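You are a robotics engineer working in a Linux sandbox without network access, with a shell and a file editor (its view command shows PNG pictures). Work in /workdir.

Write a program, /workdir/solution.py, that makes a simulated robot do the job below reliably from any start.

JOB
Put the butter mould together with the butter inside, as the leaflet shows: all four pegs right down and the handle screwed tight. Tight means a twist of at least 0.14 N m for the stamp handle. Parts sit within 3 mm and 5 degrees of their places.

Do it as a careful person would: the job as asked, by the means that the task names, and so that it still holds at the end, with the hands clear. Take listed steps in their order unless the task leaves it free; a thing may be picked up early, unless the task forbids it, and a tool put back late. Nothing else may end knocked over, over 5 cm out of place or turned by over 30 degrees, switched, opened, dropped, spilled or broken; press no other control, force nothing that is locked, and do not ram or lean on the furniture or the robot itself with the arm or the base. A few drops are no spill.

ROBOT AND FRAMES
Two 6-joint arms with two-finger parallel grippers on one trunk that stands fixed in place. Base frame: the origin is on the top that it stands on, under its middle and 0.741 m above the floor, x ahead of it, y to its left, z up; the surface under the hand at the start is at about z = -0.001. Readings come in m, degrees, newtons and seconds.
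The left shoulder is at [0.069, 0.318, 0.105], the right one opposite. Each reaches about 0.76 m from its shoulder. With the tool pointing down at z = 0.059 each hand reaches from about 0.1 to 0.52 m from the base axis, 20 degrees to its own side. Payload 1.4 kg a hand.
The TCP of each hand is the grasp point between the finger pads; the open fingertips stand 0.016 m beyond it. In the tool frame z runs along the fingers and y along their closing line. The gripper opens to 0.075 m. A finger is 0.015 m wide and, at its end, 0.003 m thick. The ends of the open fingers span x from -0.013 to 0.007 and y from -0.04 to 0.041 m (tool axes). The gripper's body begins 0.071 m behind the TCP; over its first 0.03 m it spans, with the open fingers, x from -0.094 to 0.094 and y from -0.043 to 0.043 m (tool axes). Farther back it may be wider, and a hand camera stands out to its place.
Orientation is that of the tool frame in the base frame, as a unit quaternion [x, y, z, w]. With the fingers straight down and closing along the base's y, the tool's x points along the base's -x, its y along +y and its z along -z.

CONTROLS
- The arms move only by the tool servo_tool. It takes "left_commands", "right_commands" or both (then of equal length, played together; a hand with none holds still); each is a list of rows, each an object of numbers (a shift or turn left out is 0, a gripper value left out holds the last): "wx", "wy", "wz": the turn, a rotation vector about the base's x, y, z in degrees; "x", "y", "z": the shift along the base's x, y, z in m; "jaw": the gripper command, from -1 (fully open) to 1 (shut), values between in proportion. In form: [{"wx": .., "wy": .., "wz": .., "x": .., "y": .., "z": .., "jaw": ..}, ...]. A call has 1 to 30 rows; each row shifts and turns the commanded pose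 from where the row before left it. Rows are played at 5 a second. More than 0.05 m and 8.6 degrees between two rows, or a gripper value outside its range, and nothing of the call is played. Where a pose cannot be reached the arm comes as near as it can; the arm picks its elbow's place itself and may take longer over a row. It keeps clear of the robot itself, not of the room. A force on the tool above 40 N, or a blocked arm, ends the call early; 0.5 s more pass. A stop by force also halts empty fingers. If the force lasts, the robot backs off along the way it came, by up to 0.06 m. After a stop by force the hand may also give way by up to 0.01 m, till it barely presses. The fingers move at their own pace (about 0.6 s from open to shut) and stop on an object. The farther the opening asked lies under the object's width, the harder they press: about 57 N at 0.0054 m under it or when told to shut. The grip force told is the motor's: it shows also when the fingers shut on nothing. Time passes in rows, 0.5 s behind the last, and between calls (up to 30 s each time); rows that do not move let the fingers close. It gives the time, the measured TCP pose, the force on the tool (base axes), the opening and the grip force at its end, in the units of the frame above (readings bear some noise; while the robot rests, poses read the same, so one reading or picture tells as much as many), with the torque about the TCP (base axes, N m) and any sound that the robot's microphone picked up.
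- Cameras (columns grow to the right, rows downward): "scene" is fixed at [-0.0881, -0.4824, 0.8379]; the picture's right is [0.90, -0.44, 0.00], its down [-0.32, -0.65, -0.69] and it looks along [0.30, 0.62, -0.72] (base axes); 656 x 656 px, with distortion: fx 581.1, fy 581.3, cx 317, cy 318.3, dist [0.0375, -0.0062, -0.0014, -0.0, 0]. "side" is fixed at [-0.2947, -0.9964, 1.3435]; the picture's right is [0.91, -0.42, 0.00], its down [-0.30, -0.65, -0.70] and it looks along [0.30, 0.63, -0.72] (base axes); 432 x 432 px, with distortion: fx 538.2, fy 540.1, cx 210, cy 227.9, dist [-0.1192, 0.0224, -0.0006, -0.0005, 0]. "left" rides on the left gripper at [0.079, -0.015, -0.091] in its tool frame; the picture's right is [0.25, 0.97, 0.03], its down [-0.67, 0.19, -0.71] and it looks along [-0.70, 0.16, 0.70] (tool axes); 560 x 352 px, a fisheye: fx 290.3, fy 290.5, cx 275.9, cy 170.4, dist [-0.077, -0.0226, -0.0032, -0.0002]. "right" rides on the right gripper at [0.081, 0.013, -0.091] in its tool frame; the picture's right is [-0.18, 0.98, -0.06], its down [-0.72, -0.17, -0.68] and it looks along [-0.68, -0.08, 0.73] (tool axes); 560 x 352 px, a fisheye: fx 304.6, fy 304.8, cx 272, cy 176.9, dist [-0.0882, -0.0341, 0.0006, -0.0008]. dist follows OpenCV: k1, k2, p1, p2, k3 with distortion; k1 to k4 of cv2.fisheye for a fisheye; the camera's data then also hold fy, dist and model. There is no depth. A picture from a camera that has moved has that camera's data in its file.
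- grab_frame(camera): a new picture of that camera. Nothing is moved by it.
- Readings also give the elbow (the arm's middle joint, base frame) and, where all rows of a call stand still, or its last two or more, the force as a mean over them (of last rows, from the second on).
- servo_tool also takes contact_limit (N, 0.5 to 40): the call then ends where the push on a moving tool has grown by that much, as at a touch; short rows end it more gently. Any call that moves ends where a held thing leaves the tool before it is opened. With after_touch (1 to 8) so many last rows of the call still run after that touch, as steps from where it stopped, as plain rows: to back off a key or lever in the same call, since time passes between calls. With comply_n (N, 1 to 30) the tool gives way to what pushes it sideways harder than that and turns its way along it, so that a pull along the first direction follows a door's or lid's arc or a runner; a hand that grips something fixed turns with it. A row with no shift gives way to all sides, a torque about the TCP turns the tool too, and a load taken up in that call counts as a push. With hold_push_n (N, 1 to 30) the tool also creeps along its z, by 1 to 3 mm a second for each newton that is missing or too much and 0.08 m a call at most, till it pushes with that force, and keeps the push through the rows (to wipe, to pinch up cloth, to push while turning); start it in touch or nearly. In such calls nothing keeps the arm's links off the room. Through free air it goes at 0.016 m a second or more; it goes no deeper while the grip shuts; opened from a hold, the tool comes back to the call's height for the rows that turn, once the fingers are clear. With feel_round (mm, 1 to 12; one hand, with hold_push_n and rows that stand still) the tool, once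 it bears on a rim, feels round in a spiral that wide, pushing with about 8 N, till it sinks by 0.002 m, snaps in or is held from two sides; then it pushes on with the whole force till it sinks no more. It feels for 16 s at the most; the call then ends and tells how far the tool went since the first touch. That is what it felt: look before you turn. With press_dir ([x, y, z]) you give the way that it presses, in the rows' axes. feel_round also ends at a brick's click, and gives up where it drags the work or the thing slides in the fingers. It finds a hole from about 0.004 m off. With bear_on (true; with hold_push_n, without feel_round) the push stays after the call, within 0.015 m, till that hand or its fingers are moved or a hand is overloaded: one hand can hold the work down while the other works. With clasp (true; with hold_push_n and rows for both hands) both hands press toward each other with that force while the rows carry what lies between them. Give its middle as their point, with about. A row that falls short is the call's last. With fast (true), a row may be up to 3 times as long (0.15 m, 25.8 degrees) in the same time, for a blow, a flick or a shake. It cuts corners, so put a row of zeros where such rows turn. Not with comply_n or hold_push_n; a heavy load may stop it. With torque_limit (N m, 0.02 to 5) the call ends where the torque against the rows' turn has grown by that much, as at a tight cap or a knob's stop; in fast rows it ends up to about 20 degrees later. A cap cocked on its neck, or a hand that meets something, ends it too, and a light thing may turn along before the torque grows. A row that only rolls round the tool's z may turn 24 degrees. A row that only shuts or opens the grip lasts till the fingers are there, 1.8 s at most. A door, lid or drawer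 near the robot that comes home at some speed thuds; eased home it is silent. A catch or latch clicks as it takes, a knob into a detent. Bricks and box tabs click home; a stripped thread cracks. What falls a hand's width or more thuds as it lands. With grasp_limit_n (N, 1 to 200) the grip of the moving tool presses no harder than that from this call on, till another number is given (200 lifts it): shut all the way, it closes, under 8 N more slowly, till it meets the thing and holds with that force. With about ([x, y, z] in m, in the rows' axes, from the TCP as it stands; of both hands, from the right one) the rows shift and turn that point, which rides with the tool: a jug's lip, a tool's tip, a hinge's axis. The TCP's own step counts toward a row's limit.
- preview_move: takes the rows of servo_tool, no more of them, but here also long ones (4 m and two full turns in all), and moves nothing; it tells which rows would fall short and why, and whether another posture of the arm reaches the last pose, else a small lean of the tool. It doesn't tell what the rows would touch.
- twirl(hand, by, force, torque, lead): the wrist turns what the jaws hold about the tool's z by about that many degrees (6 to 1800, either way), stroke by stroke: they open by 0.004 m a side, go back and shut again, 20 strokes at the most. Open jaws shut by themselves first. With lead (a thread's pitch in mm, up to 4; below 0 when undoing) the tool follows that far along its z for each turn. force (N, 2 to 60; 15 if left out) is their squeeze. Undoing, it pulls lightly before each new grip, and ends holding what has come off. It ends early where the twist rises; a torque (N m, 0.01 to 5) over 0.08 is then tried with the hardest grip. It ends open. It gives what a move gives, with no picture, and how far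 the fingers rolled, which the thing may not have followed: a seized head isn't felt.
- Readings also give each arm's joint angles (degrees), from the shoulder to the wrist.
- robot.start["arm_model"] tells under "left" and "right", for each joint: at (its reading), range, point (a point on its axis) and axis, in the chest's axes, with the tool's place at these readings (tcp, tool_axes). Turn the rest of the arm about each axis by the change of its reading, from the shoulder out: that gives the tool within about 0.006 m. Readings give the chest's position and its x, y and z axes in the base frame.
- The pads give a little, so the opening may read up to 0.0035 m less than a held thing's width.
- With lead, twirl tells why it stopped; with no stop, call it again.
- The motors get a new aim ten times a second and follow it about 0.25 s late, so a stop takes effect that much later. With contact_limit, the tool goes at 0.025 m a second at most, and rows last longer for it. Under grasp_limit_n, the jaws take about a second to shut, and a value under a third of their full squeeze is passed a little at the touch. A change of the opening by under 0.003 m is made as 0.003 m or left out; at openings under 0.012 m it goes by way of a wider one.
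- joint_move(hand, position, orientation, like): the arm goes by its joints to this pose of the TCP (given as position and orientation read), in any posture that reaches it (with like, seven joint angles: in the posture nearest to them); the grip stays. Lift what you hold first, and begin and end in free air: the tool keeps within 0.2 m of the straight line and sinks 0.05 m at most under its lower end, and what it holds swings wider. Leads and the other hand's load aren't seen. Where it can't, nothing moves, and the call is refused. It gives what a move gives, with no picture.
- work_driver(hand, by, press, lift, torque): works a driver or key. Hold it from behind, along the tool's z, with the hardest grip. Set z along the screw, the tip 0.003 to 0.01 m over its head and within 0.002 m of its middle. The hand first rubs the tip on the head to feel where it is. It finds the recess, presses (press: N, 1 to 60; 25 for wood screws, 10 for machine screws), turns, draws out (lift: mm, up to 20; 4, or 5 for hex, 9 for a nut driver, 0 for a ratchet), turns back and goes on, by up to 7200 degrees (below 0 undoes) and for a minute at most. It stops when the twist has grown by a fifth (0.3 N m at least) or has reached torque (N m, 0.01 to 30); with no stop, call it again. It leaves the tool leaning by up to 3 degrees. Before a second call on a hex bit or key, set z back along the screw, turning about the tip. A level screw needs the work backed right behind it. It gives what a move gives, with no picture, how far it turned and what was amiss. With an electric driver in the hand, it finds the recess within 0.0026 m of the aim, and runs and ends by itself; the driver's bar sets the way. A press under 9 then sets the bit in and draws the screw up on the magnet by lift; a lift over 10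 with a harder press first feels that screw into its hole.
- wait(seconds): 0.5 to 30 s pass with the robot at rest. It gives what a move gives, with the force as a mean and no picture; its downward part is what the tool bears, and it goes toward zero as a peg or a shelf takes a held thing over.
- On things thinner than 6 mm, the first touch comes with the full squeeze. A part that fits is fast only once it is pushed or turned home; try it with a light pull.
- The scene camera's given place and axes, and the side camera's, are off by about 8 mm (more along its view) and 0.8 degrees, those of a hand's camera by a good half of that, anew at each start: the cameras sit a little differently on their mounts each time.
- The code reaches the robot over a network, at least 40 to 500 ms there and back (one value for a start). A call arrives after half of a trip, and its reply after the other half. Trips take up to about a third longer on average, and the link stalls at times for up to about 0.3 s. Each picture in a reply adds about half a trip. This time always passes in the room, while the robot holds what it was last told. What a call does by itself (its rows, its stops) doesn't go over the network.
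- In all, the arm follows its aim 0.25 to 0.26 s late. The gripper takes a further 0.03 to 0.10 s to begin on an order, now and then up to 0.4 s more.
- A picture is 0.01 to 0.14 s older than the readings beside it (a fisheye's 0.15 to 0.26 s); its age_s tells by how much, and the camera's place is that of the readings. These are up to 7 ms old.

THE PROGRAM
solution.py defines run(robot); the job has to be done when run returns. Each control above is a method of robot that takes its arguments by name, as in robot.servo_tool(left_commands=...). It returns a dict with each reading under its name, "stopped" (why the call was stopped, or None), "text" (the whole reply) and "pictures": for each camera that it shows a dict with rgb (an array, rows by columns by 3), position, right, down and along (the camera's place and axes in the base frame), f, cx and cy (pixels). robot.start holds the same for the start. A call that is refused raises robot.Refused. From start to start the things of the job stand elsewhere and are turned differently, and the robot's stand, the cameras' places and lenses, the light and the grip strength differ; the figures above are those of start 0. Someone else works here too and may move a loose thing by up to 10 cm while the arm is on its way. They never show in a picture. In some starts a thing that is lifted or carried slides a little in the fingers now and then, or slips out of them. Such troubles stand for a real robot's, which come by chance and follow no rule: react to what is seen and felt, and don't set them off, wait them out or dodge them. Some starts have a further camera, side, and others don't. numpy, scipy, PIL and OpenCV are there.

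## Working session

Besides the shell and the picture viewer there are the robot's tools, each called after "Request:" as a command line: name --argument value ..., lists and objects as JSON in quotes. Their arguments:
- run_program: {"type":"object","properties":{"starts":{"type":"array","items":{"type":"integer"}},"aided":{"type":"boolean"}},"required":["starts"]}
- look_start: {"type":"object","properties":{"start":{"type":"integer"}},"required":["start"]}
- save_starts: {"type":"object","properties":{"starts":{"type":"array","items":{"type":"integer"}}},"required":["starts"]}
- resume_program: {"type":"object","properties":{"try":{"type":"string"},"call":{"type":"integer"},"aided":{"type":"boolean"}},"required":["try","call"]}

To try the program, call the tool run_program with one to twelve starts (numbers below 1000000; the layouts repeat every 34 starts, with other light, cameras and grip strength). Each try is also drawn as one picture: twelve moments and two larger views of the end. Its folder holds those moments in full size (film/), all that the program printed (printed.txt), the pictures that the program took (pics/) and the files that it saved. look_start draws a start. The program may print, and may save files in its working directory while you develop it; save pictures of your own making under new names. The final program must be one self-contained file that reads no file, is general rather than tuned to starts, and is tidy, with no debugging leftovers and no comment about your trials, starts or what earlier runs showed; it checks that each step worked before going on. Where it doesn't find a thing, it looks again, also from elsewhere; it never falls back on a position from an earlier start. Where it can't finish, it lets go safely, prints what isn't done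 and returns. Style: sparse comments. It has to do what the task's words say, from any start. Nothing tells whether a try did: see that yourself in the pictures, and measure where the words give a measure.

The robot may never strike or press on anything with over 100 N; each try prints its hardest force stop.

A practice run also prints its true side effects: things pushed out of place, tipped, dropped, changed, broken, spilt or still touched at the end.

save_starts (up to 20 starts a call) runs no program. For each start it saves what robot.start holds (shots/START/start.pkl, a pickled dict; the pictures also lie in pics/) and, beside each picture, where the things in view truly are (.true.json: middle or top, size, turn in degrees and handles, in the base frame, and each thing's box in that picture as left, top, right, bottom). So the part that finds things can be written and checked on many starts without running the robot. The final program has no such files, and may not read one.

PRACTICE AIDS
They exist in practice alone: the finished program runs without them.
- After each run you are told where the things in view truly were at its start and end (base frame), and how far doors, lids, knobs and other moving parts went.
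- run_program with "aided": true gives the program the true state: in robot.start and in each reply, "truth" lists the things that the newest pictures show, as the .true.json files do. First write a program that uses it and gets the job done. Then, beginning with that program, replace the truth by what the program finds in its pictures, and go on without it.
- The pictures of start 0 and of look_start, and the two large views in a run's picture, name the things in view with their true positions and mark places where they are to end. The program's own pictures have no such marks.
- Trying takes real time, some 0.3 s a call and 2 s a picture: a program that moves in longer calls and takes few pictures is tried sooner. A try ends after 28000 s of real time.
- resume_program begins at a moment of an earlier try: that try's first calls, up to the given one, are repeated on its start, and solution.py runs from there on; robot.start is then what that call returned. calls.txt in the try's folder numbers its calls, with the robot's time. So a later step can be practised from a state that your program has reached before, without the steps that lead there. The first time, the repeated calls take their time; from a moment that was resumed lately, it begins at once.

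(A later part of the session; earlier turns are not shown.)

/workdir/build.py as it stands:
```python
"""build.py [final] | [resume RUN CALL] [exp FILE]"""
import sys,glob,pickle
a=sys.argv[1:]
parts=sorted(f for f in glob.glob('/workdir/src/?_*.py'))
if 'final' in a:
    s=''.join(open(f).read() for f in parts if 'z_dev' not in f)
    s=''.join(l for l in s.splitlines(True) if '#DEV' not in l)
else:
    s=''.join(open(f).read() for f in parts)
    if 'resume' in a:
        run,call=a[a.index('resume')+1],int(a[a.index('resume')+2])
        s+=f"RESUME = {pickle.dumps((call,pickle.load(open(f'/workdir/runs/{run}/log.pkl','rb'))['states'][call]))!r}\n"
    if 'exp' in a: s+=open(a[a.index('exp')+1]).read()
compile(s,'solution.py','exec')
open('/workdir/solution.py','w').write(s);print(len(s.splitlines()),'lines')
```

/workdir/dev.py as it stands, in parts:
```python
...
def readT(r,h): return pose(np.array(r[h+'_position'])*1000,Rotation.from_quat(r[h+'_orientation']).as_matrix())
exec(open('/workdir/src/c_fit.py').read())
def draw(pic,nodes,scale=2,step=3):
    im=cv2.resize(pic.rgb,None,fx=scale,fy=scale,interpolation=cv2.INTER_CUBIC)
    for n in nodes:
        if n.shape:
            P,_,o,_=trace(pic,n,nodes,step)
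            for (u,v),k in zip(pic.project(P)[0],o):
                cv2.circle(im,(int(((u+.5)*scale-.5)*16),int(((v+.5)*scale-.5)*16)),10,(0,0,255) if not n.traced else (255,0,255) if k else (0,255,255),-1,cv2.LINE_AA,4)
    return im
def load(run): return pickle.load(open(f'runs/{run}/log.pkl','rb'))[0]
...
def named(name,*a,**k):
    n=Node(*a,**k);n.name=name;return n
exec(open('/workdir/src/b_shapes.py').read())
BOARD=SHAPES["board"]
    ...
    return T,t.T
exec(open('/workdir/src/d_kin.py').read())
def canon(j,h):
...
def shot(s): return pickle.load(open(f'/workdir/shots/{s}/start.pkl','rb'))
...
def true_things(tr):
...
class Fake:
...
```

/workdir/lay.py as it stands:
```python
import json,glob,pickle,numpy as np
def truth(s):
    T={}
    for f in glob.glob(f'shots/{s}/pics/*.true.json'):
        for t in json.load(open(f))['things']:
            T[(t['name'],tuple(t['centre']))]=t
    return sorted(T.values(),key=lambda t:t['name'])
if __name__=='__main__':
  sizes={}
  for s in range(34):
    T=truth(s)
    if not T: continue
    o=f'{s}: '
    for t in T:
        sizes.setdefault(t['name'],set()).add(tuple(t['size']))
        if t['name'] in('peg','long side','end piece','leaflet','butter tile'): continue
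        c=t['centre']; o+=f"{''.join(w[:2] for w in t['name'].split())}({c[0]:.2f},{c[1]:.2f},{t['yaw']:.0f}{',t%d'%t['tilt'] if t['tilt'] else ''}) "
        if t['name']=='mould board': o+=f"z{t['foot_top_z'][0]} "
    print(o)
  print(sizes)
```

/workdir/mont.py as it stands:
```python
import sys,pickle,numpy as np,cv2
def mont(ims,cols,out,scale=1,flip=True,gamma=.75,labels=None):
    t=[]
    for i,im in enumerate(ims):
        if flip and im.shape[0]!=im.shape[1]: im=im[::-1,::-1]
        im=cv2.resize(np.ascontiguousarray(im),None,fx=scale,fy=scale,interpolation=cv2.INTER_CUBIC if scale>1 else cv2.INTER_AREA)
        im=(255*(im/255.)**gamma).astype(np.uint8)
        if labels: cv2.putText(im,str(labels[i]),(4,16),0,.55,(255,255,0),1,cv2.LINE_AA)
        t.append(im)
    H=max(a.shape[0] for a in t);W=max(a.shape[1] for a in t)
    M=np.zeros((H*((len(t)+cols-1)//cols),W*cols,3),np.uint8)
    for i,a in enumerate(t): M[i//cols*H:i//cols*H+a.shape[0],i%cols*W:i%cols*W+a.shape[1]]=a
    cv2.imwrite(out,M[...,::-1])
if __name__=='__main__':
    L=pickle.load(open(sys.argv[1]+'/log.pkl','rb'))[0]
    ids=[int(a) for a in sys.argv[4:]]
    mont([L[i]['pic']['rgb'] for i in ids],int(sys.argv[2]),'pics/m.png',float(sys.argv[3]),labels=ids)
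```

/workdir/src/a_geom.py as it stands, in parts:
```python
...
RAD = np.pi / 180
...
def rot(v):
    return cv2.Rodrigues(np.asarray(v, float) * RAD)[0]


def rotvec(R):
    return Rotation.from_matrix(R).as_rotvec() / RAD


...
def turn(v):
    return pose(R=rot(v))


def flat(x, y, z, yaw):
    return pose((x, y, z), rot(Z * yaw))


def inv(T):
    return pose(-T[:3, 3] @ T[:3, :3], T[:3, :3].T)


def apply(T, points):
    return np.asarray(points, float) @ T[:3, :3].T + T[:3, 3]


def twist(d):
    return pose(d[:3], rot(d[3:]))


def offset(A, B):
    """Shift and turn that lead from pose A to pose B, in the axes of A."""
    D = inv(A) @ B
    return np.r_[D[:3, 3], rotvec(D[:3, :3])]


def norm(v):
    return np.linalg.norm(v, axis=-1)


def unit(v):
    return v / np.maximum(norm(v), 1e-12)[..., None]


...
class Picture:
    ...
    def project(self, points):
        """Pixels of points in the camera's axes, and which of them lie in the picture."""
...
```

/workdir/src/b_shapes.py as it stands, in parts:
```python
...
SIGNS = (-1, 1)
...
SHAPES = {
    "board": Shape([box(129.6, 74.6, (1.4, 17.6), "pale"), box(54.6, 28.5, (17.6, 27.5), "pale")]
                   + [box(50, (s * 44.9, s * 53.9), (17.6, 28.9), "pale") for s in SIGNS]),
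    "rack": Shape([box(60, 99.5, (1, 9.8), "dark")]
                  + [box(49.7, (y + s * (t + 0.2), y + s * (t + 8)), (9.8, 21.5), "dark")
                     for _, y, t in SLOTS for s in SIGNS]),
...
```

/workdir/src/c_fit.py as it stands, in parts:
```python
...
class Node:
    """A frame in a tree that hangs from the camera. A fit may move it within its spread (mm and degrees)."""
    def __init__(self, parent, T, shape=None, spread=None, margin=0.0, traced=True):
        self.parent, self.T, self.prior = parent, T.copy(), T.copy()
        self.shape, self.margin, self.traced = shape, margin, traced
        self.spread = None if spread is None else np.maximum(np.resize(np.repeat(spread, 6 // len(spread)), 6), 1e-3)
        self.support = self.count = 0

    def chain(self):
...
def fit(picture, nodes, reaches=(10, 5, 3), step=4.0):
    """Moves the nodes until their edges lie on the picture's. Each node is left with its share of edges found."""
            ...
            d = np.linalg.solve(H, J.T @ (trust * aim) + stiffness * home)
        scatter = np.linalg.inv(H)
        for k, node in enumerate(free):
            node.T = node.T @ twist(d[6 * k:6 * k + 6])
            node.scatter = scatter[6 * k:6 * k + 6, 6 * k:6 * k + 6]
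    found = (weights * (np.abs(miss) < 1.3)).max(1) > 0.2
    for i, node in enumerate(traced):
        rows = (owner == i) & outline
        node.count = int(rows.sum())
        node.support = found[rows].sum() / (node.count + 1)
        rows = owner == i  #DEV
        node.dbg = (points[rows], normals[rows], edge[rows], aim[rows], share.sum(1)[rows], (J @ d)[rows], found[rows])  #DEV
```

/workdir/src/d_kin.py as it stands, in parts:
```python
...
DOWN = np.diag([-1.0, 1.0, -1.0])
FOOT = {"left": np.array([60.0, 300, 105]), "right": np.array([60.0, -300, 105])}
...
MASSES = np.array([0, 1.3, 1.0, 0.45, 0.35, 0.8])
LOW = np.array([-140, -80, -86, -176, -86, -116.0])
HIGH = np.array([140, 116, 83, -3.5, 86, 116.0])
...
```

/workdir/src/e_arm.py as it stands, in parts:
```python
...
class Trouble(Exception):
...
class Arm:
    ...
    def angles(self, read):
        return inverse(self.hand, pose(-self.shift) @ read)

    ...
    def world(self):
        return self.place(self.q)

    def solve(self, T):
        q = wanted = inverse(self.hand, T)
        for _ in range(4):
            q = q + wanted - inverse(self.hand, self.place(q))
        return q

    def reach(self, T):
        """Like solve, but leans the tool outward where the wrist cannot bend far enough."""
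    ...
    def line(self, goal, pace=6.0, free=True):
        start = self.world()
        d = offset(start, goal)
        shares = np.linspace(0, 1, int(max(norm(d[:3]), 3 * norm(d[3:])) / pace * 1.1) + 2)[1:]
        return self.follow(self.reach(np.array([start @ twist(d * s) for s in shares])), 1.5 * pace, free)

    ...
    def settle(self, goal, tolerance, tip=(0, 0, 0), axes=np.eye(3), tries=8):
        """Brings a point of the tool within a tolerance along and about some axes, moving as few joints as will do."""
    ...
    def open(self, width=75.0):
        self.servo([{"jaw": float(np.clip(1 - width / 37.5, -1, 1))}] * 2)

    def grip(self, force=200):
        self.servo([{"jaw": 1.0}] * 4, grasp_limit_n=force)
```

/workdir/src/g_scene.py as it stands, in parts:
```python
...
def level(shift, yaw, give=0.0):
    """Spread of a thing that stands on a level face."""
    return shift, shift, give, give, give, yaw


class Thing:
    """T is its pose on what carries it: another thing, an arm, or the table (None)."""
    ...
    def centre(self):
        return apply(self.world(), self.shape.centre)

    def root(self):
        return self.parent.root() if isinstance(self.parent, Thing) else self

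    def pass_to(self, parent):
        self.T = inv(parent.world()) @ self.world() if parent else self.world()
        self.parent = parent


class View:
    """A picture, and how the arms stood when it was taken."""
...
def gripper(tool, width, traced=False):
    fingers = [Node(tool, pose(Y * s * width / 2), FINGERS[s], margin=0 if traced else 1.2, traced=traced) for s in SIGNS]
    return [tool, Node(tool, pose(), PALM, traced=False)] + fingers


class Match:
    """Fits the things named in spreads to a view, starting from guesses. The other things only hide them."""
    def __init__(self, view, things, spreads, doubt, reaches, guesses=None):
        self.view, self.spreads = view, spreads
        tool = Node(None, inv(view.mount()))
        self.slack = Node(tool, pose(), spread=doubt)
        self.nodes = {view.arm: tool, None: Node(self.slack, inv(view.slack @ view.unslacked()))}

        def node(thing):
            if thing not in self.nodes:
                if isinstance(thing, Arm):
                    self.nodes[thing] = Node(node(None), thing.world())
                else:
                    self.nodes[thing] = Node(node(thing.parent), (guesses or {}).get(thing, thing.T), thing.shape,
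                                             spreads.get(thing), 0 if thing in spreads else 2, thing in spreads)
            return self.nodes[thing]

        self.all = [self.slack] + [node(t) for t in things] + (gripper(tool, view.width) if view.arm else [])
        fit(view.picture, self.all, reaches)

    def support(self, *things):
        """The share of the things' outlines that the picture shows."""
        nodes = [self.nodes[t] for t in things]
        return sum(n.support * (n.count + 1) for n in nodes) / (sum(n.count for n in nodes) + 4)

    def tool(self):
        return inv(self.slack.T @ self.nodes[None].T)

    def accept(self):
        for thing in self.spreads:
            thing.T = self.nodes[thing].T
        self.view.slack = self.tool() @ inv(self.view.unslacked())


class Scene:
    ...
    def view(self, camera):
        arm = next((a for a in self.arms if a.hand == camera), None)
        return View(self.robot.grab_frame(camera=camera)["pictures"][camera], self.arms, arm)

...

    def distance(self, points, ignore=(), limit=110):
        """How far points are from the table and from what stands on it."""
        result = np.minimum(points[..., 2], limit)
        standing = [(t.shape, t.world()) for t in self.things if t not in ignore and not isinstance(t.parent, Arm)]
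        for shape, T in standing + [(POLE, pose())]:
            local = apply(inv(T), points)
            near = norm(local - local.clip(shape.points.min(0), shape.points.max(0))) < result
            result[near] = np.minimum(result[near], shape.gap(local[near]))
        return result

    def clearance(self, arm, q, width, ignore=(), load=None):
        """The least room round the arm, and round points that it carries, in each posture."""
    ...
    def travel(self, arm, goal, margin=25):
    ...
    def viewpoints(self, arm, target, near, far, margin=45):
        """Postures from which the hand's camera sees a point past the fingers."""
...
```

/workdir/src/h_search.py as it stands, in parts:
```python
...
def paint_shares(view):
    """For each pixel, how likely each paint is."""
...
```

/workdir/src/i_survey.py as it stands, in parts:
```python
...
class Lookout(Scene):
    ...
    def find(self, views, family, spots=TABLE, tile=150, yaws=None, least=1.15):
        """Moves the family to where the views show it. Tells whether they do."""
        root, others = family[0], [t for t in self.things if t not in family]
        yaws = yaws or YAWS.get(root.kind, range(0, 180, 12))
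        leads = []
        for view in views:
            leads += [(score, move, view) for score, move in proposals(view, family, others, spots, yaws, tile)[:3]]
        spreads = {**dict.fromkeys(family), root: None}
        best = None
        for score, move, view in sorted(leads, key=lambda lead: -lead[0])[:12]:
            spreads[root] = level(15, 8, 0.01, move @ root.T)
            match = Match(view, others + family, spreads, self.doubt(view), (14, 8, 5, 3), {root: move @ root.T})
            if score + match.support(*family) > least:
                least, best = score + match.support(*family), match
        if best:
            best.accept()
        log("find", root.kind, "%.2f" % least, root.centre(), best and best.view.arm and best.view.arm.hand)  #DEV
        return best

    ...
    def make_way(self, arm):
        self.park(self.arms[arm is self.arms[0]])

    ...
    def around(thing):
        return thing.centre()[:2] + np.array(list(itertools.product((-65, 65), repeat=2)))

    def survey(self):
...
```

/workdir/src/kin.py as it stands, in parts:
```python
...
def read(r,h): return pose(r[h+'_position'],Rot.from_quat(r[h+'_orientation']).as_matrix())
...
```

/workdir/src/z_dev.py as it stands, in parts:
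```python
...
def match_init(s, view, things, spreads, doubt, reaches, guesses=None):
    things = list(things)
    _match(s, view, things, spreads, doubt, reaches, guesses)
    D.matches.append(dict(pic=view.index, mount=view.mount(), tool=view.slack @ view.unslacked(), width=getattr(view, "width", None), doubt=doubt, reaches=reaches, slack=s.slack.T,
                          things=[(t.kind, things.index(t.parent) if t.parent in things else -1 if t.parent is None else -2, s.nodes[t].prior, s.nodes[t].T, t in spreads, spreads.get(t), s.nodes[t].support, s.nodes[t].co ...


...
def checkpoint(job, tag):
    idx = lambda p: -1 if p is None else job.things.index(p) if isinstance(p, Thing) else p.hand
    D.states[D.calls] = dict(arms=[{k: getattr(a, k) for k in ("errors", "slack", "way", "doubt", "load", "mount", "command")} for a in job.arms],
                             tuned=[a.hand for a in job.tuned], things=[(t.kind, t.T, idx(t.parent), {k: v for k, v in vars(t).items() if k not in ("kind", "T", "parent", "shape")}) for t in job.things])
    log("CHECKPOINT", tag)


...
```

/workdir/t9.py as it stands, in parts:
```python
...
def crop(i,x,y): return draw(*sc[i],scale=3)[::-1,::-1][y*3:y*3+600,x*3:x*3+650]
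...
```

```bash
cd /workdir && python3 - <<'EOF'
import re
def sub(f,a,b):
    s=open(f).read();assert a in s,(f,a);open(f,'w').write(s.replace(a,b))
sub('src/g_scene.py','''                    self.nodes[thing] = Node(node(thing.parent), (guesses or {}).get(thing, thing.T), thing.shape,
                                             spreads.get(thing), 0 if thing in spreads else 2, thing in spreads)
''','''                    T = (guesses or {}).get(thing, thing.T)
                    about = pose(PAD if thing.parent is view.arm is not None else apply(T, thing.shape.centre))
                    pivots.append(Node(node(thing.parent), about, spread=spreads.get(thing)))
                    self.nodes[thing] = Node(pivots[-1], inv(about) @ T, thing.shape, margin=2 * (thing not in spreads),
                                             traced=thing in spreads)
''')
sub('src/g_scene.py','''
        def node(thing):''','''        pivots = [self.slack]

        def node(thing):''')
sub('src/g_scene.py','''        self.all = [self.slack] + [node(t) for t in things] + (gripper(tool, view.width) if view.arm else [])
        fit(view.picture, self.all, reaches)
''','''        shapes = [node(t) for t in things] + (gripper(tool, view.width) if view.arm else [])
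        fit(view.picture, pivots + shapes, reaches)

    def pose(self, thing):
        return self.nodes[thing].parent.T @ self.nodes[thing].T
''')
sub('src/g_scene.py','thing.T = self.nodes[thing].T','thing.T = self.pose(thing)')
sub('src/g_scene.py','''    def tool(self):''','''    def colour(self, thing):
        """The share of a thing's rim that has its paint."""
        picture = self.view.picture
        points, normals = self.nodes[thing].outline
        if not len(points):
            return 0.0
        u, v = picture.project(unit(points) - 2.5 * normals / picture.f)[0].round().astype(int).T
        shares = paint_shares(self.view)
        paint = list(PAINTS).index(thing.shape.solids[0].paint)
        return float(shares[v.clip(0, shares.shape[0] - 1), u.clip(0, shares.shape[1] - 1), paint].mean())

    def tool(self):''')
sub('src/c_fit.py','''        node.count = int(rows.sum())
''','''        node.count, node.outline = int(rows.sum()), (points[rows], normals[rows])
''')
sub('src/c_fit.py','''        self.support = self.count = 0
''','''        self.support, self.count, self.outline = 0, 0, ((), ())
''')
sub('src/i_survey.py','''        spreads = {**dict.fromkeys(family), root: None}''','''        spreads = {**dict.fromkeys(family), root: level(15, 8)}''')
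sub('src/i_survey.py','''            spreads[root] = level(15, 8, 0.01, move @ root.T)
''','')
sub('src/z_dev.py','s.nodes[t].prior, s.nodes[t].T,','s.nodes[t].parent.prior @ s.nodes[t].T, s.pose(t),')
sub('src/d_kin.py','[-140, -80, -86,','[-140, -80, -69,')
sub('src/b_shapes.py','PALM =','PAD = np.array([-3.0, 0, 6])\nPALM =')
EOF
cat > src/k_plan.py <<'EOF'


# ---------------------------------------------------------------- choosing a hand and a grasp

class Handling:
    """How a kind of part is taken: grasps are tool poses in the part's frame."""

    def __init__(self, width, points, tilts, round_, weight, draw, best_tilt=0, force=200):
        self.width, self.weight, self.draw, self.force, self.round = width, weight, draw, force, round_
        self.turns = np.array([turn(Z * a) for a in range(0, 360, 30 if round_ else 180)])
        options = list(itertools.product(self.turns, enumerate(points), tilts))
        self.grasps = np.array([T @ pose(point, rot(Y * tilt) @ DOWN) @ pose(-PAD) for T, (_, point), tilt in options])
        self.costs = np.array([0.5 * rank + ((tilt - best_tilt) / 20) ** 2 for _, (rank, _), tilt in options])


HANDLING = {
    "long side": Handling(14, [(-18, 0, 44), (5, 0, 44), (30, 0, 44)], range(-60, 41, 10), False, 0.8, 16),
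    "end piece": Handling(12, [(-8, 0, 47), (-16, 0, 50), (4, 0, 48)], range(-60, 31, 10), False, 0.55, 16),
    "peg": Handling(14, [(0, 0, 60)], range(-60, 41, 10), True, 0.05, 34, -8),
    "butter": Handling(52, [(0, 0, 34)], range(-50, 31, 10), False, 2.2, 10, force=5),
    "stamp": Handling(12, [(0, 0, 26.5)], range(-50, 31, 10), True, 0.6, 10),
    "handle": Handling(34, [(0, 0, 36)], range(-70, 71, 5), True, 0.2, 10),
}
HANDLING["stamp"].turns = HANDLING["butter"].turns


class Planner(Lookout):
    def strains(self, arm, part, tools, shifts, opening):
        """The cost of each tool pose, moved through these shifts; infinite where it cannot be done."""
        cost = np.zeros(len(tools))
        postures = [arm.solve(pose(shift) @ tools) for shift in shifts]
        for q in postures:
            spare = np.minimum(q - LOW, HIGH - q) / (6, 6, 6, 3, 10, 6)
            cost += np.where(spare.min(1) > 0.15, ((2 - spare).clip(0) ** 2).sum(1) / 2 + (q[:, 4] / 45) ** 2, np.inf)
        for q in postures:
            able = np.isfinite(cost)
            if able.any():
                room = self.clearance(arm, q[able], opening, [part])
                cost[able] += np.where(room > 0, (1 - room / 6).clip(0) ** 2 * 4, np.inf)
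        return cost / len(shifts)

    def pick_costs(self, arm, part, at):
        how = HANDLING[part.kind]
        tools = at @ how.grasps
        usable = (abs(tools[:, 2, 1]) < 0.26) & (tools[:, 2, 2] < -0.3)
        cost = np.full(len(tools), np.inf)
        if usable.any():
            cost[usable] = self.strains(arm, part, tools[usable], [0 * Z, how.draw * Z], how.width + 8)
        return cost + how.costs

    def carry(self, arm, part, pick_costs, goals, shifts):
        """The cheapest way for one arm to take a part and bring it to one of the goals: cost, grasp, goal's number."""
        how = HANDLING[part.kind]
        order = np.argsort(pick_costs)
        order = order[np.isfinite(pick_costs[order])]
        if len(how.turns) > 2:
            order = order[np.unique(order % (len(how.grasps) // len(how.turns)), return_index=True)[1]]
        if not len(order):
            return np.inf, None, None
        tools = goals[:, None] @ how.grasps[order]
        cost = self.strains(arm, part, tools.reshape(-1, 4, 4), shifts, how.width + 6).reshape(len(goals), -1)
        cost += pick_costs[order]
        goal, grasp = np.unravel_index(cost.argmin(), cost.shape)
        return cost.min(), how.grasps[order[grasp]], goal
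EOF
cat > t19.py <<'EOF'
from dev import *
import time
def log(*a): pass
for f in ('i_survey','k_plan'): exec(open(f'/workdir/src/{f}.py').read())
STEPS=[('long side',pose((0,s*37,18)),15*Z) for s in SIGNS]+[('end piece',flat(s*61,0,18,90),s*40*X) for s in SIGNS]+[('peg',pose((a*75.6,b*37,32)),33*Z) for a in SIGNS for b in SIGNS]+[('butter',pose(Z*58),28*Z),('stamp',pose(Z*72),14*Z),('handle',pose(Z*100),8*Z)]
for s in map(int,sys.argv[1:]):
    sc=Planner(Fake(shot(s)));sc.things=[Thing(n,pose(-Z*[T for n,T,_ in true_things(truth(s)) if n=='board'][0][2,3])@T@(turn(Z*90) if n=='handle' else pose())) for n,T,_ in true_things(truth(s))]
    if not sc.things: continue
    for a in sc.arms: a.motors=np.array([65.*a.outward,-25,0,-6,0,0])
    B=[t for t in sc.things if t.kind=='board'][0];o=f'{s}: ';t0=time.time()
    for kind,G,e in STEPS:
        P=[t for t in sc.things if t.kind==kind and not t.parent]
        if not P: continue
        R=[(*sc.carry(a,p,sc.pick_costs(a,p,p.T),B.T@G@HANDLING[kind].turns,[0*Z,B.T[:3,:3]@e]),a,p) for a in sc.arms for p in P[:1]]
        c,g,k,a,p=min(R,key=lambda r:r[0]);p.T=G;p.parent=B
        o+=f"{kind[0]}:{a.hand[0].upper()}{np.arcsin(g[2,0])/RAD:.0f}({c:.1f}) " if c<1e9 else kind[0]+':NONE '
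    pc=np.where(HANDLING['handle'].costs<3,HANDLING['handle'].costs*4,np.inf)
    c,g,k=min([sc.carry(a,p,pc,B.T@G@HANDLING[kind].turns,[0*Z]) for a in sc.arms],key=lambda r:r[0])
    print(o,'screw %.0f(%.1f)'%(np.arcsin(g[2,0])/RAD,c),'%.1fs'%(time.time()-t0))
EOF
python3 t19.py $(seq 0 33)
```

```text
0: l:L0(0.0) l:L0(0.0) e:L0(0.0) e:L0(0.0) p:L-10(0.1) p:L-10(0.1) p:R-20(0.4) p:L-10(0.4) b:L10(1.1) s:NONE h:L40(5.0)  screw 0(0.0) 0.9s
1: l:L-50(7.7) l:L-50(7.7) e:L-40(5.3) e:L-40(5.1) p:L-10(0.5) p:L-20(1.0) p:L-10(0.1) p:L-10(0.1) b:L0(1.3) s:NONE h:NONE  screw 0(0.1) 0.6s
2: l:L0(0.0) l:L0(0.0) e:L0(0.0) e:L0(0.0) p:L-10(0.8) p:L-10(0.8) p:L-10(0.0) p:L-10(0.0) b:L0(1.3) s:NONE h:L-65(11.6)  screw 0(0.0) 0.7s
3: l:L0(0.0) l:L0(0.0) e:L0(0.0) e:L0(0.0) p:L-10(0.1) p:L-20(0.5) p:R10(0.9) p:L-40(2.8) b:L10(1.2) s:NONE h:NONE  screw 0(0.0) 0.7s
4: l:L0(0.0) l:L0(0.0) e:L0(0.0) e:L0(0.0) p:L-10(0.1) p:L-10(0.1) p:L0(0.2) p:R-20(0.8) b:L10(2.1) s:NONE h:L40(5.4)  screw 0(0.0) 0.7s
5: l:R-10(2.2) l:L-20(1.1) e:R0(2.3) e:R0(0.1) p:R-10(0.1) p:R-10(0.4) p:R-10(0.4) p:R0(0.6) b:R0(1.3) s:NONE h:R40(5.8)  screw 0(0.0) 0.7s
7: l:L0(0.0) l:L0(0.0) e:L0(0.0) e:L0(0.0) p:L0(0.3) p:R-20(0.4) p:L-20(0.6) p:L-30(1.9) b:L10(1.5) s:NONE h:L60(12.1)  screw 0(0.0) 0.7s
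8: l:L0(0.0) l:L0(0.0) e:L0(0.0) e:L0(0.0) p:L-10(0.1) p:L-10(0.1) p:R-10(0.1) p:R-20(0.5) b:NONE s:NONE h:NONE  screw 0(0.0) 0.7s
9: l:L0(0.0) l:L0(0.0) e:L0(0.0) e:L0(0.0) p:R-10(0.1) p:R-10(0.0) p:R-20(1.0) p:R-10(0.8) b:L0(1.3) s:NONE h:L40(4.8)  screw 0(0.0) 0.7s
10: l:L0(1.0) l:L0(0.0) e:L0(0.0) e:R-10(0.3) p:R0(0.2) p:R-10(0.1) p:R-10(0.1) p:R-10(0.1) b:R-10(2.1) s:NONE h:R40(4.9)  screw 0(0.0) 0.7s
11: l:L0(0.0) l:L0(0.0) e:L0(0.0) e:L0(0.0) p:L-10(0.8) p:L-10(0.8) p:L-10(0.0) p:R-10(0.4) b:NONE s:NONE h:L-65(10.6)  screw 0(0.0) 0.7s
12: l:L-10(0.3) l:L-20(1.1) e:L0(0.2) e:L-10(0.3) p:L-10(0.0) p:L-10(0.0) p:L-10(0.8) p:L-10(0.8) b:L0(1.3) s:NONE h:L40(5.2)  screw 0(0.0) 0.7s
13: l:L-20(1.2) l:L-20(1.2) e:L-30(2.6) e:NONE p:L-10(0.4) p:L-10(0.6) p:L-10(0.1) p:L-10(0.1) b:L-10(2.1) s:NONE h:L45(6.1)  screw 0(0.0) 0.7s
14: l:R0(0.0) l:R-10(0.3) e:R0(0.0) e:R0(0.0) p:R-10(0.4) p:R0(0.2) p:R-10(0.1) p:R-10(0.1) b:NONE s:NONE h:NONE  screw 0(0.0) 0.6s
15: l:L-30(2.7) l:L-30(2.7) e:L-30(2.3) e:L-30(2.3) p:L-10(0.1) p:L0(0.2) p:L-10(0.1) p:L0(0.2) b:L10(1.2) s:NONE h:NONE  screw 0(0.0) 0.6s
16: l:L0(0.0) l:L0(0.0) e:L0(0.0) e:L0(0.0) p:L-10(0.1) p:L-20(0.6) p:R-10(0.0) p:R-20(0.5) b:L10(1.1) s:NONE h:NONE  screw 0(0.0) 0.7s
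17: l:L-40(4.6) l:L-50(7.7) e:L-30(2.8) e:L-40(5.8) p:L-10(0.8) p:L-10(0.8) p:L-10(0.0) p:L-10(0.1) b:L0(1.3) s:NONE h:NONE  screw 0(0.0) 0.7s
18: l:L0(0.0) l:L0(0.0) e:L0(0.0) e:L0(0.0) p:L-10(0.1) p:L-10(0.1) p:L-10(0.4) p:L-10(0.4) b:L-10(2.1) s:NONE h:L-50(6.7)  screw 0(0.0) 0.7s
19: l:L0(0.0) l:L0(0.0) e:L0(0.0) e:L0(0.0) p:L0(0.2) p:L0(0.3) p:L-10(0.1) p:L-10(0.1) b:L10(1.1) s:NONE h:L40(5.0)  screw 0(0.0) 0.7s
20: l:L0(0.0) l:L0(0.0) e:L0(0.5) e:L0(0.0) p:L-10(0.4) p:L-10(0.1) p:R-10(0.0) p:R-10(0.0) b:NONE s:NONE h:L-45(7.0)  screw 0(0.0) 0.7s
21: l:L0(0.0) l:L0(0.0) e:L0(0.0) e:L0(0.0) p:L-10(0.1) p:L-10(0.1) p:L-10(0.4) p:L-20(1.0) b:L10(1.1) s:NONE h:L40(5.5)  screw 0(0.0) 0.7s
22: l:L0(0.0) l:L0(0.0) e:L0(0.0) e:L0(0.0) p:R-10(0.0) p:R-10(0.0) p:R-20(0.9) p:R-20(0.9) b:R-10(2.0) s:NONE h:L50(7.7)  screw 0(0.0) 0.7s
23: l:L0(0.0) l:L0(0.0) e:L0(0.0) e:L0(0.0) p:L-10(0.1) p:L-10(0.1) p:L-10(0.4) p:L-10(0.4) b:L10(1.1) s:NONE h:L40(5.6)  screw 0(0.0) 0.7s
24: l:L0(0.0) l:L0(0.0) e:L0(0.0) e:L0(0.0) p:R-20(0.9) p:L-40(4.7) p:R-20(1.0) p:R30(4.9) b:L0(1.3) s:NONE h:R40(5.0)  screw 0(0.0) 0.7s
25: l:L-10(0.3) l:L-20(1.2) e:L-10(0.3) e:L-10(0.3) p:L-10(0.8) p:L0(0.7) p:L-10(0.1) p:L-10(0.1) b:NONE s:NONE h:L45(6.0)  screw 0(0.0) 0.7s
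26: l:L0(0.0) l:L0(0.0) e:L0(0.0) e:L0(0.0) p:R-10(0.1) p:R-10(0.1) p:R-20(1.5) p:R20(3.8) b:R-10(2.1) s:NONE h:NONE  screw 0(0.0) 0.6s
27: l:L0(0.0) l:L-20(1.4) e:L0(0.1) e:L-20(1.3) p:R-10(0.8) p:R-10(0.8) p:R-10(0.0) p:R-10(0.0) b:R0(1.4) s:NONE h:R40(5.6)  screw 0(0.0) 0.7s
28: l:L0(0.0) l:L0(0.0) e:L0(0.0) e:L0(0.0) p:L-10(0.1) p:L-10(0.1) p:R-20(0.4) p:L-10(0.4) b:L20(2.2) s:NONE h:L45(6.6)  screw 0(0.0) 0.8s
29: l:L-30(3.0) l:L-50(9.3) e:L-10(0.3) e:L-20(1.1) p:L-10(0.1) p:L-10(0.1) p:L0(0.2) p:L-10(0.4) b:L0(1.3) s:NONE h:L40(5.7)  screw 0(0.0) 0.6s
30: l:R0(0.0) l:R0(0.0) e:R0(0.0) e:R0(0.0) p:R-10(0.1) p:R-10(0.1) p:R-20(1.0) p:R-20(1.2) b:NONE s:NONE h:NONE  screw 0(0.0) 0.5s
31: l:L-10(0.3) l:L-10(0.3) e:L0(0.0) e:R-20(2.1) p:R-10(0.4) p:R-10(0.4) p:R-10(0.1) p:R-10(0.1) b:R10(1.1) s:NONE h:NONE  screw 0(0.0) 0.6s
32: l:L0(0.0) l:L0(0.0) e:L0(0.0) e:L0(0.0) p:L-10(0.2) p:L-10(0.1) p:R-10(0.1) p:R-20(0.4) b:NONE s:NONE h:L-45(6.6)  screw 0(0.0) 0.7s
33: l:L-60(11.1) l:L-60(11.2) e:L-50(8.9) e:L-50(9.4) p:L-10(0.1) p:L-10(0.2) p:L-10(0.5) p:L-20(1.1) b:L10(1.1) s:NONE h:NONE  screw 0(0.2) 0.5s
```

```bash
cd /workdir && cat > src/m_job.py <<'EOF'


# ---------------------------------------------------------------- the job

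class Step:
    """A part's seat on the board. It enters from seat + entry, meets the rim at seat + rim, and is let go at seat + stop."""

    def __init__(self, kind, seat, way, rim, tolerance, stop=0.0):
        self.kind, self.seat, self.way, self.rim, self.tolerance, self.stop = kind, seat, way, rim, tolerance, stop


STEPS = ([Step("long side", pose((0, s * 36.7, 17.6)), Z, 11.5, (0.9, 0.4, 1.2, 2, 1, 0.35)) for s in SIGNS]
         + [Step("end piece", flat(s * 61, 0, 17.6, 90), s * X, 34, (1.5, 0.7, 0.8, 0.8, 2, 0.8)) for s in SIGNS]
         + [Step("peg", pose((a * 75.6, b * 36.7, 31.5)), Z, 30, (0.4, 0.4, 1.2, 1.5, 1.5, 10)) for a in SIGNS for b in SIGNS]
         + [Step("butter", pose(Z * 27.5), Z, 54, (1, 1, 1.5, 2, 2, 0.8), 32),
            Step("stamp", pose(Z * 71.5), Z, 10, (0.5, 0.6, 1.2, 1.5, 1.5, 0.5))])
IN_HAND = (3, 0.4, 3, 1, 4, 1)
SEATED = (1, 1, 0.3, 0.5, 0.5, 0.7)


class Job(Planner):
    def look(self, arm, root, wide=False, loose=()):
        """Updates a thing, what stands on it and what the hand holds from a new picture. Gives the match, or None."""
        view, family = self.view(arm.hand), self.family(root)
        spreads = {t: np.multiply(SEATED, 1 if wide else 0.3) for t in family}
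        spreads[root] = level(6, 3) if wide else level(1.5, 0.6)
        spreads.update(loose)
        if arm.held:
            spreads[arm.held] = np.multiply(IN_HAND, 1 if wide else 0.2)
        match = Match(view, self.things, spreads, TUNED, (18, 10, 5, 3) if wide else (8, 4, 3))
        if match.support(*family) < 0.55:
            log("lost", root.kind, "%.2f" % match.support(*family))  #DEV
            if not self.find([view], family, self.around(root)):
                return None
            match = Match(view, self.things, spreads, TUNED, (12, 6, 3))
        before = {t: t.T for t in spreads}  #DEV
        match.accept()
        arm.slack = view.slack
        log("look", "slack", offset(pose(), match.slack.T), *["| %s %.2f/%d c%.2f %s" % (t.kind, match.support(t), match.nodes[t].count, match.colour(t), offset(before[t], t.T)) for t in spreads if t is root or t is arm.held or t in loose])  #DEV
        return match

    def plan(self, step):
        goals = step.seat @ HANDLING[step.kind].turns
        way = self.board.T[:3, :3] @ step.way
        options = []
        for part in [t for t in self.things if t.kind == step.kind and t.parent is not self.board]:
            for arm in self.tuned:
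                cost, grasp, goal = self.carry(arm, part, self.pick_costs(arm, part, part.world()), self.board.T @ goals,
                                               [way * step.stop, way * (step.rim + 4)])
                if np.isfinite(cost):
                    options.append((cost + norm(FOOT[arm.hand] - self.board.centre()) / 300, arm, part, grasp, goals[goal]))
        if not options:
            raise Trouble(f"no hand can bring the {step.kind} to its place")
        return min(options, key=lambda option: option[0])[1:]

    def pick(self, arm, part, grasp):
        how = HANDLING[part.kind]
        self.make_way(arm)
        arm.open()
        self.travel(arm, arm.reach(pose(Z * 85) @ part.world() @ grasp))
        before = part.centre()
        if not self.look(arm, part.root(), True, {part: (4, 4, 2, 3, 3, 4)}) or norm(part.centre() - before) > 15:
            return False
        q = arm.solve(part.world() @ grasp)[None]
        opening = max([min(how.width + extra, 75) for extra in (26, 18, 12, 8)],
                      key=lambda w: min(self.clearance(arm, q, w, [part])[0], (w - how.width) / 2))
        above = apply(part.world(), part.shape.points)[:, 2].max() + 24 - (part.world() @ grasp)[2, 3]
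        arm.line(pose(Z * above) @ part.world() @ grasp, 10)
        before = part.centre()
        if not self.look(arm, part.root(), False, {part: (2, 2, 1, 2, 2, 2)}) or norm(part.centre() - before) > 8:
            return False
        arm.open(opening)
        arm.settle(pose(Z * above) @ part.world() @ grasp, (2, 2, 4, 3, 3, 3))
        goal = part.world() @ grasp
        arm.line(goal)
        arm.settle(goal, (1.2, 0.7, 1.2, 1, 1.5, 1), PAD, goal[:3, :3])
        log("grasp miss", offset(arm.world(), goal))  #DEV
        arm.grip(how.force)
        log("gripped %.1f" % arm.width, arm.reply[arm.hand + "_grasp_force"], offset(arm.world(), goal))  #DEV
        if abs(arm.width - how.width + 1) > 5:
            arm.open(opening)
            arm.line(pose(Z * 50) @ arm.world())
            return False
        slip = offset(arm.world(), goal) * (1, 0, 1, 0, 1, 0)
        part.T, part.parent, arm.held, arm.load = twist(slip) @ inv(grasp), arm, part, how.weight
        arm.line(pose(Z * (how.draw + 15)) @ arm.world(), 4, False)
        log("lifted %.1f" % arm.width, offset(arm.world(), goal), arm.reply[arm.hand + "_force"])  #DEV
        return True

    def put(self, arm, step, goal):
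        part, board = arm.held, self.board
        how = HANDLING[part.kind]

        def tool(out, up=0.0):
            return board.T @ pose(step.way * out + Z * up) @ goal @ inv(part.T)

        def off():
            T = inv(board.T) @ part.world()
            return np.r_[T[:3, 3] - goal[:3, 3], rotvec(T[:3, :3] @ goal[:3, :3].T)]

        entry = step.rim + 3
        top = max(apply(t.world(), t.shape.points)[:, 2].max() for t in self.family(board))
        self.travel(arm, arm.reach(tool(entry, max(top + 20 - goal[2, 3] - entry * step.way[2], 25))))
        self.look(arm, board, True)
        if part.kind == "peg":
            side = min((t for t in self.family(board) if t.kind == "long side"), key=lambda t: norm(t.T[:3, 3] - goal[:3, 3]))
            hole = min(apply(side.T, [(s * 75.6, 0, 44) for s in SIGNS]), key=lambda p: norm(p - goal[:3, 3]))
            goal = pose((*hole[:2], goal[2, 3]), goal[:3, :3])
        hover = 0 if step.way[2] else 1.5
        arm.line(tool(entry + 4, hover))
        self.look(arm, board)
        for attempt in range(5):
            tip = part.T[:3, 3]
            arm.settle(tool(entry, hover), step.tolerance, tip, board.T[:3, :3])
            log("settled", off())  #DEV
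            self.look(arm, board)
            log("seen", off())  #DEV
            arm.settle(tool(entry, hover), step.tolerance, tip, board.T[:3, :3])
            log("settled", off())  #DEV
            arm.line(tool(step.rim - 8, hover / 2), 2, False)
            log("pecked", off(), arm.reply[arm.hand + "_force"])  #DEV
            self.look(arm, board)
            log("seen", off())  #DEV
            if off()[:3] @ step.way < step.rim - 3:
                break
            arm.line(tool(entry + 1, hover), 3, False)
        for extra in (0, 3, 8, 16, 30):
            arm.line(tool(step.stop - extra), 4, False)
            log("pushed", extra, off(), arm.reply[arm.hand + "_force"])  #DEV
            if off()[:3] @ step.way < step.stop + 0.5 + (step.stop > 0) * 2:
                break
        arm.step(np.zeros(6))
        self.look(arm, board)
        log("seen", off())  #DEV
        arm.open(how.width + 9)
        part.pass_to(board)
        arm.held, arm.load = None, 0
        part.T = pose(-step.way * step.stop) @ part.T
        arm.line(pose(Z * 40) @ arm.world(), 5)
        arm.open()
        self.look(arm, board, False, {part: (2, 2, 2, 2, 2, 2)})
        log("RESULT", part.kind, off())  #DEV

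    def work(self):
        self.survey()
        for step in STEPS[len(self.family(self.board)) - 1:]:
            checkpoint(self, step.kind)  #DEV
            for _ in range(4):
                arm, part, grasp, goal = self.plan(step)
                log("PLAN", part.kind, arm.hand, "tilt %.0f" % (np.arcsin(grasp[2, 0]) / RAD))  #DEV
                if self.pick(arm, part, grasp):
                    break
            checkpoint(self, "held")  #DEV
            self.put(arm, step, goal)
        checkpoint(self, "handle")  #DEV


def run(robot):
    Job(robot).work()
EOF
python3 build.py; cat >> dev.py <<'EOF'
class Run:
    def __init__(s,name):
        s.dir=glob.glob(f'/workdir/runs/{name}')[0];s.__dict__.update(pickle.load(open(s.dir+'/log.pkl','rb')))
    def pic(s,i):
        d=s.pics[i];return Picture(dict(d,rgb=cv2.imdecode(d['rgb'],1)))
    def nodes(s,k,after=True):
        m=s.matches[k];tool=Node(None,inv(m['mount']));w=Node(Node(tool,m['slack'] if after else pose()),inv(m['tool']));ns=[]
        for kind,p,T0,T1,tr,sp,su,ct in m['things']: ns.append(named(kind,None,T1 if after else T0,SHAPES[kind],traced=tr))
        for n,t in zip(ns,m['things']): n.parent=w if t[1]==-1 else tool if t[1]==-2 else ns[t[1]]
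        return s.pic(m['pic']),ns+(gripper(tool,m['width']) if m['width'] is not None else [])
EOF
cat > show.py <<'EOF'
"""show.py RUN cols scale [crop=x,y,w,h] ids: mN match after, bN match before, pN plain picture"""
from dev import *
r=Run(sys.argv[1]);k=float(sys.argv[3]);ims=[];crop=None;ids=[]
for a in sys.argv[4:]:
    if a.startswith('crop'): crop=[int(float(v)*k) for v in a[5:].split(',')];continue
    p,ns=(r.pic(int(a[1:])),[]) if a[0]=='p' else r.nodes(int(a[1:]),a[0]=='m')
    im=draw(p,ns,k,4)
    if p.fisheye: im=im[::-1,::-1]
    if crop: im=im[crop[1]:crop[1]+crop[3],crop[0]:crop[0]+crop[2]]
    ims.append(im);ids.append(a)
mont(ims,int(sys.argv[2]),'/workdir/pics/m.png',flip=False,labels=ids)
EOF
```

```text
1416 lines
```

Request:
run_program --starts '[0,4,23]' --aided true

```text
start 0: the program ran to its end; ended at 87 s after 37 calls; force stops 0; side effects: none; picture: runs/010_start0/film.png
truly, at the start (base frame, m): mould board middle [0.268, 0.194, 0.014], turned -89.0 degrees; long side middle [0.319, 0.52, 0.041], turned 111.0 degrees; long side middle [0.367, 0.538, 0.041], turned 111.0 degrees; end piece middle [0.221, 0.483, 0.041], turned 111.0 degrees; end piece middle [0.27, 0.501, 0.041], turned 111.0 degrees; peg middle [0.206, 0.018, 0.039], turned -68.0 degrees; peg middle [0.205, -0.028, 0.039], turned 38.0 degrees; peg middle [0.204, -0.074, 0.039], turned -95.0 degrees; peg middle [0.203, -0.12, 0.039], turned 65.0 degrees; butter block middle [0.036, -0.106, 0.021], turned -159.0 degrees; butter stamp middle [0.42, 0.095, 0.015], turned -37.0 degrees; stamp handle middle [0.417, 0.309, 0.015], turned -112.0 degrees; slotted holder middle [0.294, 0.511, 0.01], turned -69.0 degrees; butter tile middle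 [0.363, -0.056, 0.003], turned -106.0 degrees; peg holder middle [0.205, -0.051, 0.017], turned -91.0 degrees; leaflet middle [0.652, 0.075, 0.132], turned -93.0 degrees
truly, at the end (base frame, m): mould board middle [0.268, 0.194, 0.014], turned -89.0 degrees; long side middle [0.319, 0.52, 0.041], turned 111.0 degrees; long side middle [0.367, 0.538, 0.041], turned 111.0 degrees; end piece middle [0.221, 0.483, 0.041], turned 111.0 degrees; end piece middle [0.27, 0.501, 0.041], turned 111.0 degrees; peg middle [0.206, 0.018, 0.039], turned -68.0 degrees; peg middle [0.204, -0.074, 0.039], turned -95.0 degrees; peg middle [0.203, -0.12, 0.039], turned 65.0 degrees; butter block middle [0.036, -0.106, 0.021], turned -159.0 degrees; butter stamp middle [0.42, 0.095, 0.015], turned -37.0 degrees; stamp handle middle [0.417, 0.309, 0.015], turned -112.0 degrees; slotted holder middle [0.294, 0.511, 0.01], turned -69.0 degrees; apple cider bottle middle [0.262, -0.81, 0.074], turned -93.0 degrees
CRASH elf.survey()
    ~~~~~~~~~~~^^
  File "solution.py", line 1080, in survey
    self.tune(arm)
    ~~~~~~~~~^^^^^
  File "solution.py", line 1059, in tune
    raise Trouble(f"the {arm.hand} hand does not see the board well enough")
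<run_path>.Trouble: the right hand does not see the board well enough

start 4: the program ran to its end; ended at 88 s after 37 calls; force stops 0; side effects: none; picture: runs/010_start4/film.png
truly, at the start (base frame, m): mould board middle [0.318, 0.205, 0.011], turned -104.0 degrees; long side middle [0.35, 0.529, 0.038], turned 92.0 degrees; long side middle [0.402, 0.531, 0.038], turned 92.0 degrees; end piece middle [0.246, 0.526, 0.038], turned 92.0 degrees; end piece middle [0.298, 0.528, 0.038], turned 92.0 degrees; peg middle [0.138, -0.027, 0.036], turned -3.0 degrees; peg middle [0.151, -0.071, 0.036], turned -104.0 degrees; peg middle [0.163, -0.115, 0.036], turned -45.0 degrees; peg middle [0.176, -0.159, 0.036], turned 68.0 degrees; butter block middle [0.473, -0.003, 0.022], turned -97.0 degrees; butter stamp middle [0.464, 0.174, 0.012], turned 82.0 degrees; stamp handle middle [0.559, 0.189, 0.012], turned -103.0 degrees; slotted holder middle [0.324, 0.529, 0.007], turned -88.0 degrees; butter tile middle [0.428, -0.119, 0.0], turned -82.0 degrees; peg holder middle [0.157, -0.093, 0.014], turned -74.0 degrees
truly, at the end (base frame, m): mould board middle [0.318, 0.205, 0.011], turned -104.0 degrees; long side middle [0.35, 0.529, 0.038], turned 92.0 degrees; long side middle [0.402, 0.531, 0.038], turned 92.0 degrees; end piece middle [0.246, 0.526, 0.038], turned 92.0 degrees; end piece middle [0.298, 0.528, 0.038], turned 92.0 degrees; peg middle [0.138, -0.027, 0.036], turned -3.0 degrees; peg middle [0.151, -0.071, 0.036], turned -104.0 degrees; peg middle [0.163, -0.115, 0.036], turned -45.0 degrees; peg middle [0.176, -0.159, 0.036], turned 68.0 degrees; butter block middle [0.473, -0.003, 0.022], turned -97.0 degrees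; butter stamp middle [0.464, 0.174, 0.012], turned 82.0 degrees; stamp handle middle [0.559, 0.189, 0.012], turned -103.0 degrees; slotted holder middle [0.324, 0.529, 0.007], turned -88.0 degrees; apple cider bottle middle [0.271, -0.823, 0.071], turned -95.0 degrees
CRASH elf.survey()
    ~~~~~~~~~~~^^
  File "solution.py", line 1080, in survey
    self.tune(arm)
    ~~~~~~~~~^^^^^
  File "solution.py", line 1059, in tune
    raise Trouble(f"the {arm.hand} hand does not see the board well enough")
<run_path>.Trouble: the right hand does not see the board well enough

start 23: the program ran to its end; ended at 86 s after 37 calls; force stops 0; side effects: none; picture: runs/010_start23/film.png
truly, at the start (base frame, m): mould board middle [0.299, 0.183, 0.006], turned -86.0 degrees; long side middle [0.268, 0.472, 0.033], turned 83.0 degrees; long side middle [0.32, 0.465, 0.033], turned 83.0 degrees; end piece middle [0.165, 0.485, 0.033], turned 83.0 degrees; end piece middle [0.217, 0.478, 0.033], turned 83.0 degrees; peg middle [0.245, -0.002, 0.031], turned -95.0 degrees; peg middle [0.235, -0.046, 0.031], turned 178.0 degrees; peg middle [0.224, -0.091, 0.031], turned 78.0 degrees; peg middle [0.214, -0.136, 0.031], turned 148.0 degrees; butter block middle [0.13, 0.068, 0.013], turned 108.0 degrees; butter stamp middle [0.454, 0.024, 0.007], turned -102.0 degrees; stamp handle middle [0.533, 0.214, 0.007], turned -45.0 degrees; butter tile middle [0.386, -0.117, -0.005], turned -110.0 degrees; slotted holder middle [0.243, 0.475, 0.002], turned -97.0 degrees; peg holder middle [0.229, -0.069, 0.009], turned -103.0 degrees; leaflet middle [0.702, 0.155, 0.124], turned -99.0 degrees
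truly, at the end (base frame, m): mould board middle [0.299, 0.183, 0.006], turned -86.0 degrees; long side middle [0.268, 0.472, 0.033], turned 83.0 degrees; long side middle [0.32, 0.465, 0.033], turned 83.0 degrees; end piece middle [0.165, 0.485, 0.033], turned 83.0 degrees; end piece middle [0.217, 0.478, 0.033], turned 83.0 degrees; peg middle [0.245, -0.002, 0.031], turned -95.0 degrees; peg middle [0.235, -0.046, 0.031], turned 178.0 degrees; peg middle [0.224, -0.091, 0.031], turned 78.0 degrees; peg middle [0.214, -0.136, 0.031], turned 148.0 degrees; butter block middle [0.13, 0.068, 0.013], turned 108.0 degrees; butter stamp middle [0.454, 0.024, 0.007], turned -102.0 degrees; stamp handle middle [0.533, 0.214, 0.007], turned -45.0 degrees; slotted holder middle [0.243, 0.475, 0.002], turned -97.0 degrees
CRASH elf.survey()
    ~~~~~~~~~~~^^
  File "solution.py", line 1080, in survey
    self.tune(arm)
    ~~~~~~~~~^^^^^
  File "solution.py", line 1059, in tune
    raise Trouble(f"the {arm.hand} hand does not see the board well enough")
<run_path>.Trouble: the right hand does not see the board well enough
```

```bash
cd /workdir && wc -l src/*; cat runs/010_start0/dev.txt | head -20; head -50 runs/010_start0/calls.txt | cut -c1-100; cat >> dev.py <<'EOF'
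def log(*a): pass
for f in sorted(glob.glob('/workdir/src/[i-y]_*.py')): exec(open(f).read())
EOF
python3 - <<'EOF'
from dev import *
sc=Scene(Fake(shot(0)))
for a in sc.arms: a.motors=np.array([65.*a.outward,-25,0,-6,0,0])
for a in sc.arms:
  for d in((260,420,70),(300,650,60)):
    q=sc.viewpoints(a,np.array([268,194,15]),*d);print(len(q),q.min(0) if len(q) else '',q.max(0) if len(q) else '')
EOF
```

```text
  206 src/a_geom.py
   49 src/b_shapes.py
   99 src/c_fit.py
   63 src/d_kin.py
  225 src/e_arm.py
  208 src/g_scene.py
   92 src/h_search.py
  141 src/i_survey.py
   64 src/k_plan.py
   47 src/kin.py
  159 src/m_job.py
  110 src/z_dev.py
 1463 total
[36 72s p9 m11] find board 1.98 [261.9 207.1  15.1] left
[36 72s p9 m23] find leaflet 1.15 [  0.  -23.5 137. ] None
[37 87s p9 m23] Traceback (most recent call last):
  File "solution.py", line 1407, in run
    (experiment or _run)(robot)
    ~~~~~~~~~~~~~~~~~~~~^^^^^^^
  File "solution.py", line 1306, in run
    Job(robot).work()
    ~~~~~~~~~~~~~~~^^
  File "solution.py", line 1292, in work
    self.survey()
    ~~~~~~~~~~~^^
  File "solution.py", line 1080, in survey
    self.tune(arm)
    ~~~~~~~~~^^^^^
  File "solution.py", line 1059, in tune
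    raise Trouble(f"the {arm.hand} hand does not see the board well enough")
<run_path>.Trouble: the right hand does not see the board well enough

[37 87s p9 m23] END cpu 14
1 2.6 s servo_tool
2 5.2 s servo_tool
3 8.3 s servo_tool
4 9.3 s servo_tool
5 15.9 s servo_tool
6 20.1 s servo_tool
7 20.1 s grab_frame
8 21.8 s servo_tool
9 24.5 s servo_tool
10 24.6 s grab_frame
11 26.0 s servo_tool
12 28.8 s servo_tool
13 28.9 s grab_frame
14 30.3 s servo_tool
15 33.1 s servo_tool
16 33.1 s grab_frame
17 34.5 s servo_tool
18 38.7 s servo_tool
19 41.9 s servo_tool
20 42.9 s servo_tool
21 49.5 s servo_tool
22 53.6 s servo_tool
23 53.7 s grab_frame
24 55.1 s servo_tool
25 57.9 s servo_tool
26 58.0 s grab_frame
27 59.4 s servo_tool
28 62.2 s servo_tool
29 62.2 s grab_frame
30 63.6 s servo_tool
31 66.4 s servo_tool
32 66.5 s grab_frame
33 67.9 s servo_tool
34 72.3 s servo_tool
35 72.4 s grab_frame
36 72.5 s grab_frame
37 86.7 s servo_tool
0  
0  
0  
0  
```

```bash
cd /workdir && sed -i 's/limit=110/limit=130/' src/g_scene.py && cat >> dev.py <<'EOF'
def replay_views(r,s,n=10):
    sc=Lookout(Fake(shot(s)));views=[]
    for i in range(n):
        d=dict(r.pics[i],rgb=cv2.imdecode(r.pics[i]['rgb'],1))
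        for a,(read,way,w,q) in zip(sc.arms,d['arms']): a.read,a.way,a.width=read,way,w;a.motors=a.angles(read)
        views.append(View(d,sc.arms,next((a for a in sc.arms if a.hand==d['camera']),None)))
    return sc,views
def sub(f,a,b):
    f=glob.glob(f'/workdir/src/{f}_*.py')[0];s=open(f).read();assert s.count(a)==1,(f,a,s.count(a));open(f,'w').write(s.replace(a,b))
EOF
cat > ed.py <<'EOF'
import glob
def sub(f,a,b):
    f=glob.glob(f'/workdir/src/{f}_*.py')[0];s=open(f).read();assert s.count(a)==1,(f,a,s.count(a));open(f,'w').write(s.replace(a,b))
def between(f,a,b,new):
    f=glob.glob(f'/workdir/src/{f}_*.py')[0];s=open(f).read();assert s.count(a)==1,(f,a,s.count(a));i=s.index(a);j=s.index(b,i) if b else len(s);open(f,'w').write(s[:i]+new+s[j:])
EOF
python3 - <<'EOF'
from dev import *
C=np.array([(0,160,0),(255,220,80),(220,0,0),(90,0,160),(255,255,255),(0,0,0)]);ims=[]
for s in (0,23):
    sc,views=replay_views(Run(f'010_start{s}'),s)
    for i in (0,1,4,8): ims.append(cv2.resize(views[i].picture.rgb,(450,283)))
    for i in (0,1,4,8): ims.append(cv2.resize((paint_shares(views[i]).astype(float)@C).clip(0,255).astype(np.uint8),(450,283)))
mont(ims,4,'pics/m.png')
EOF
```

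```text
(no output)
```

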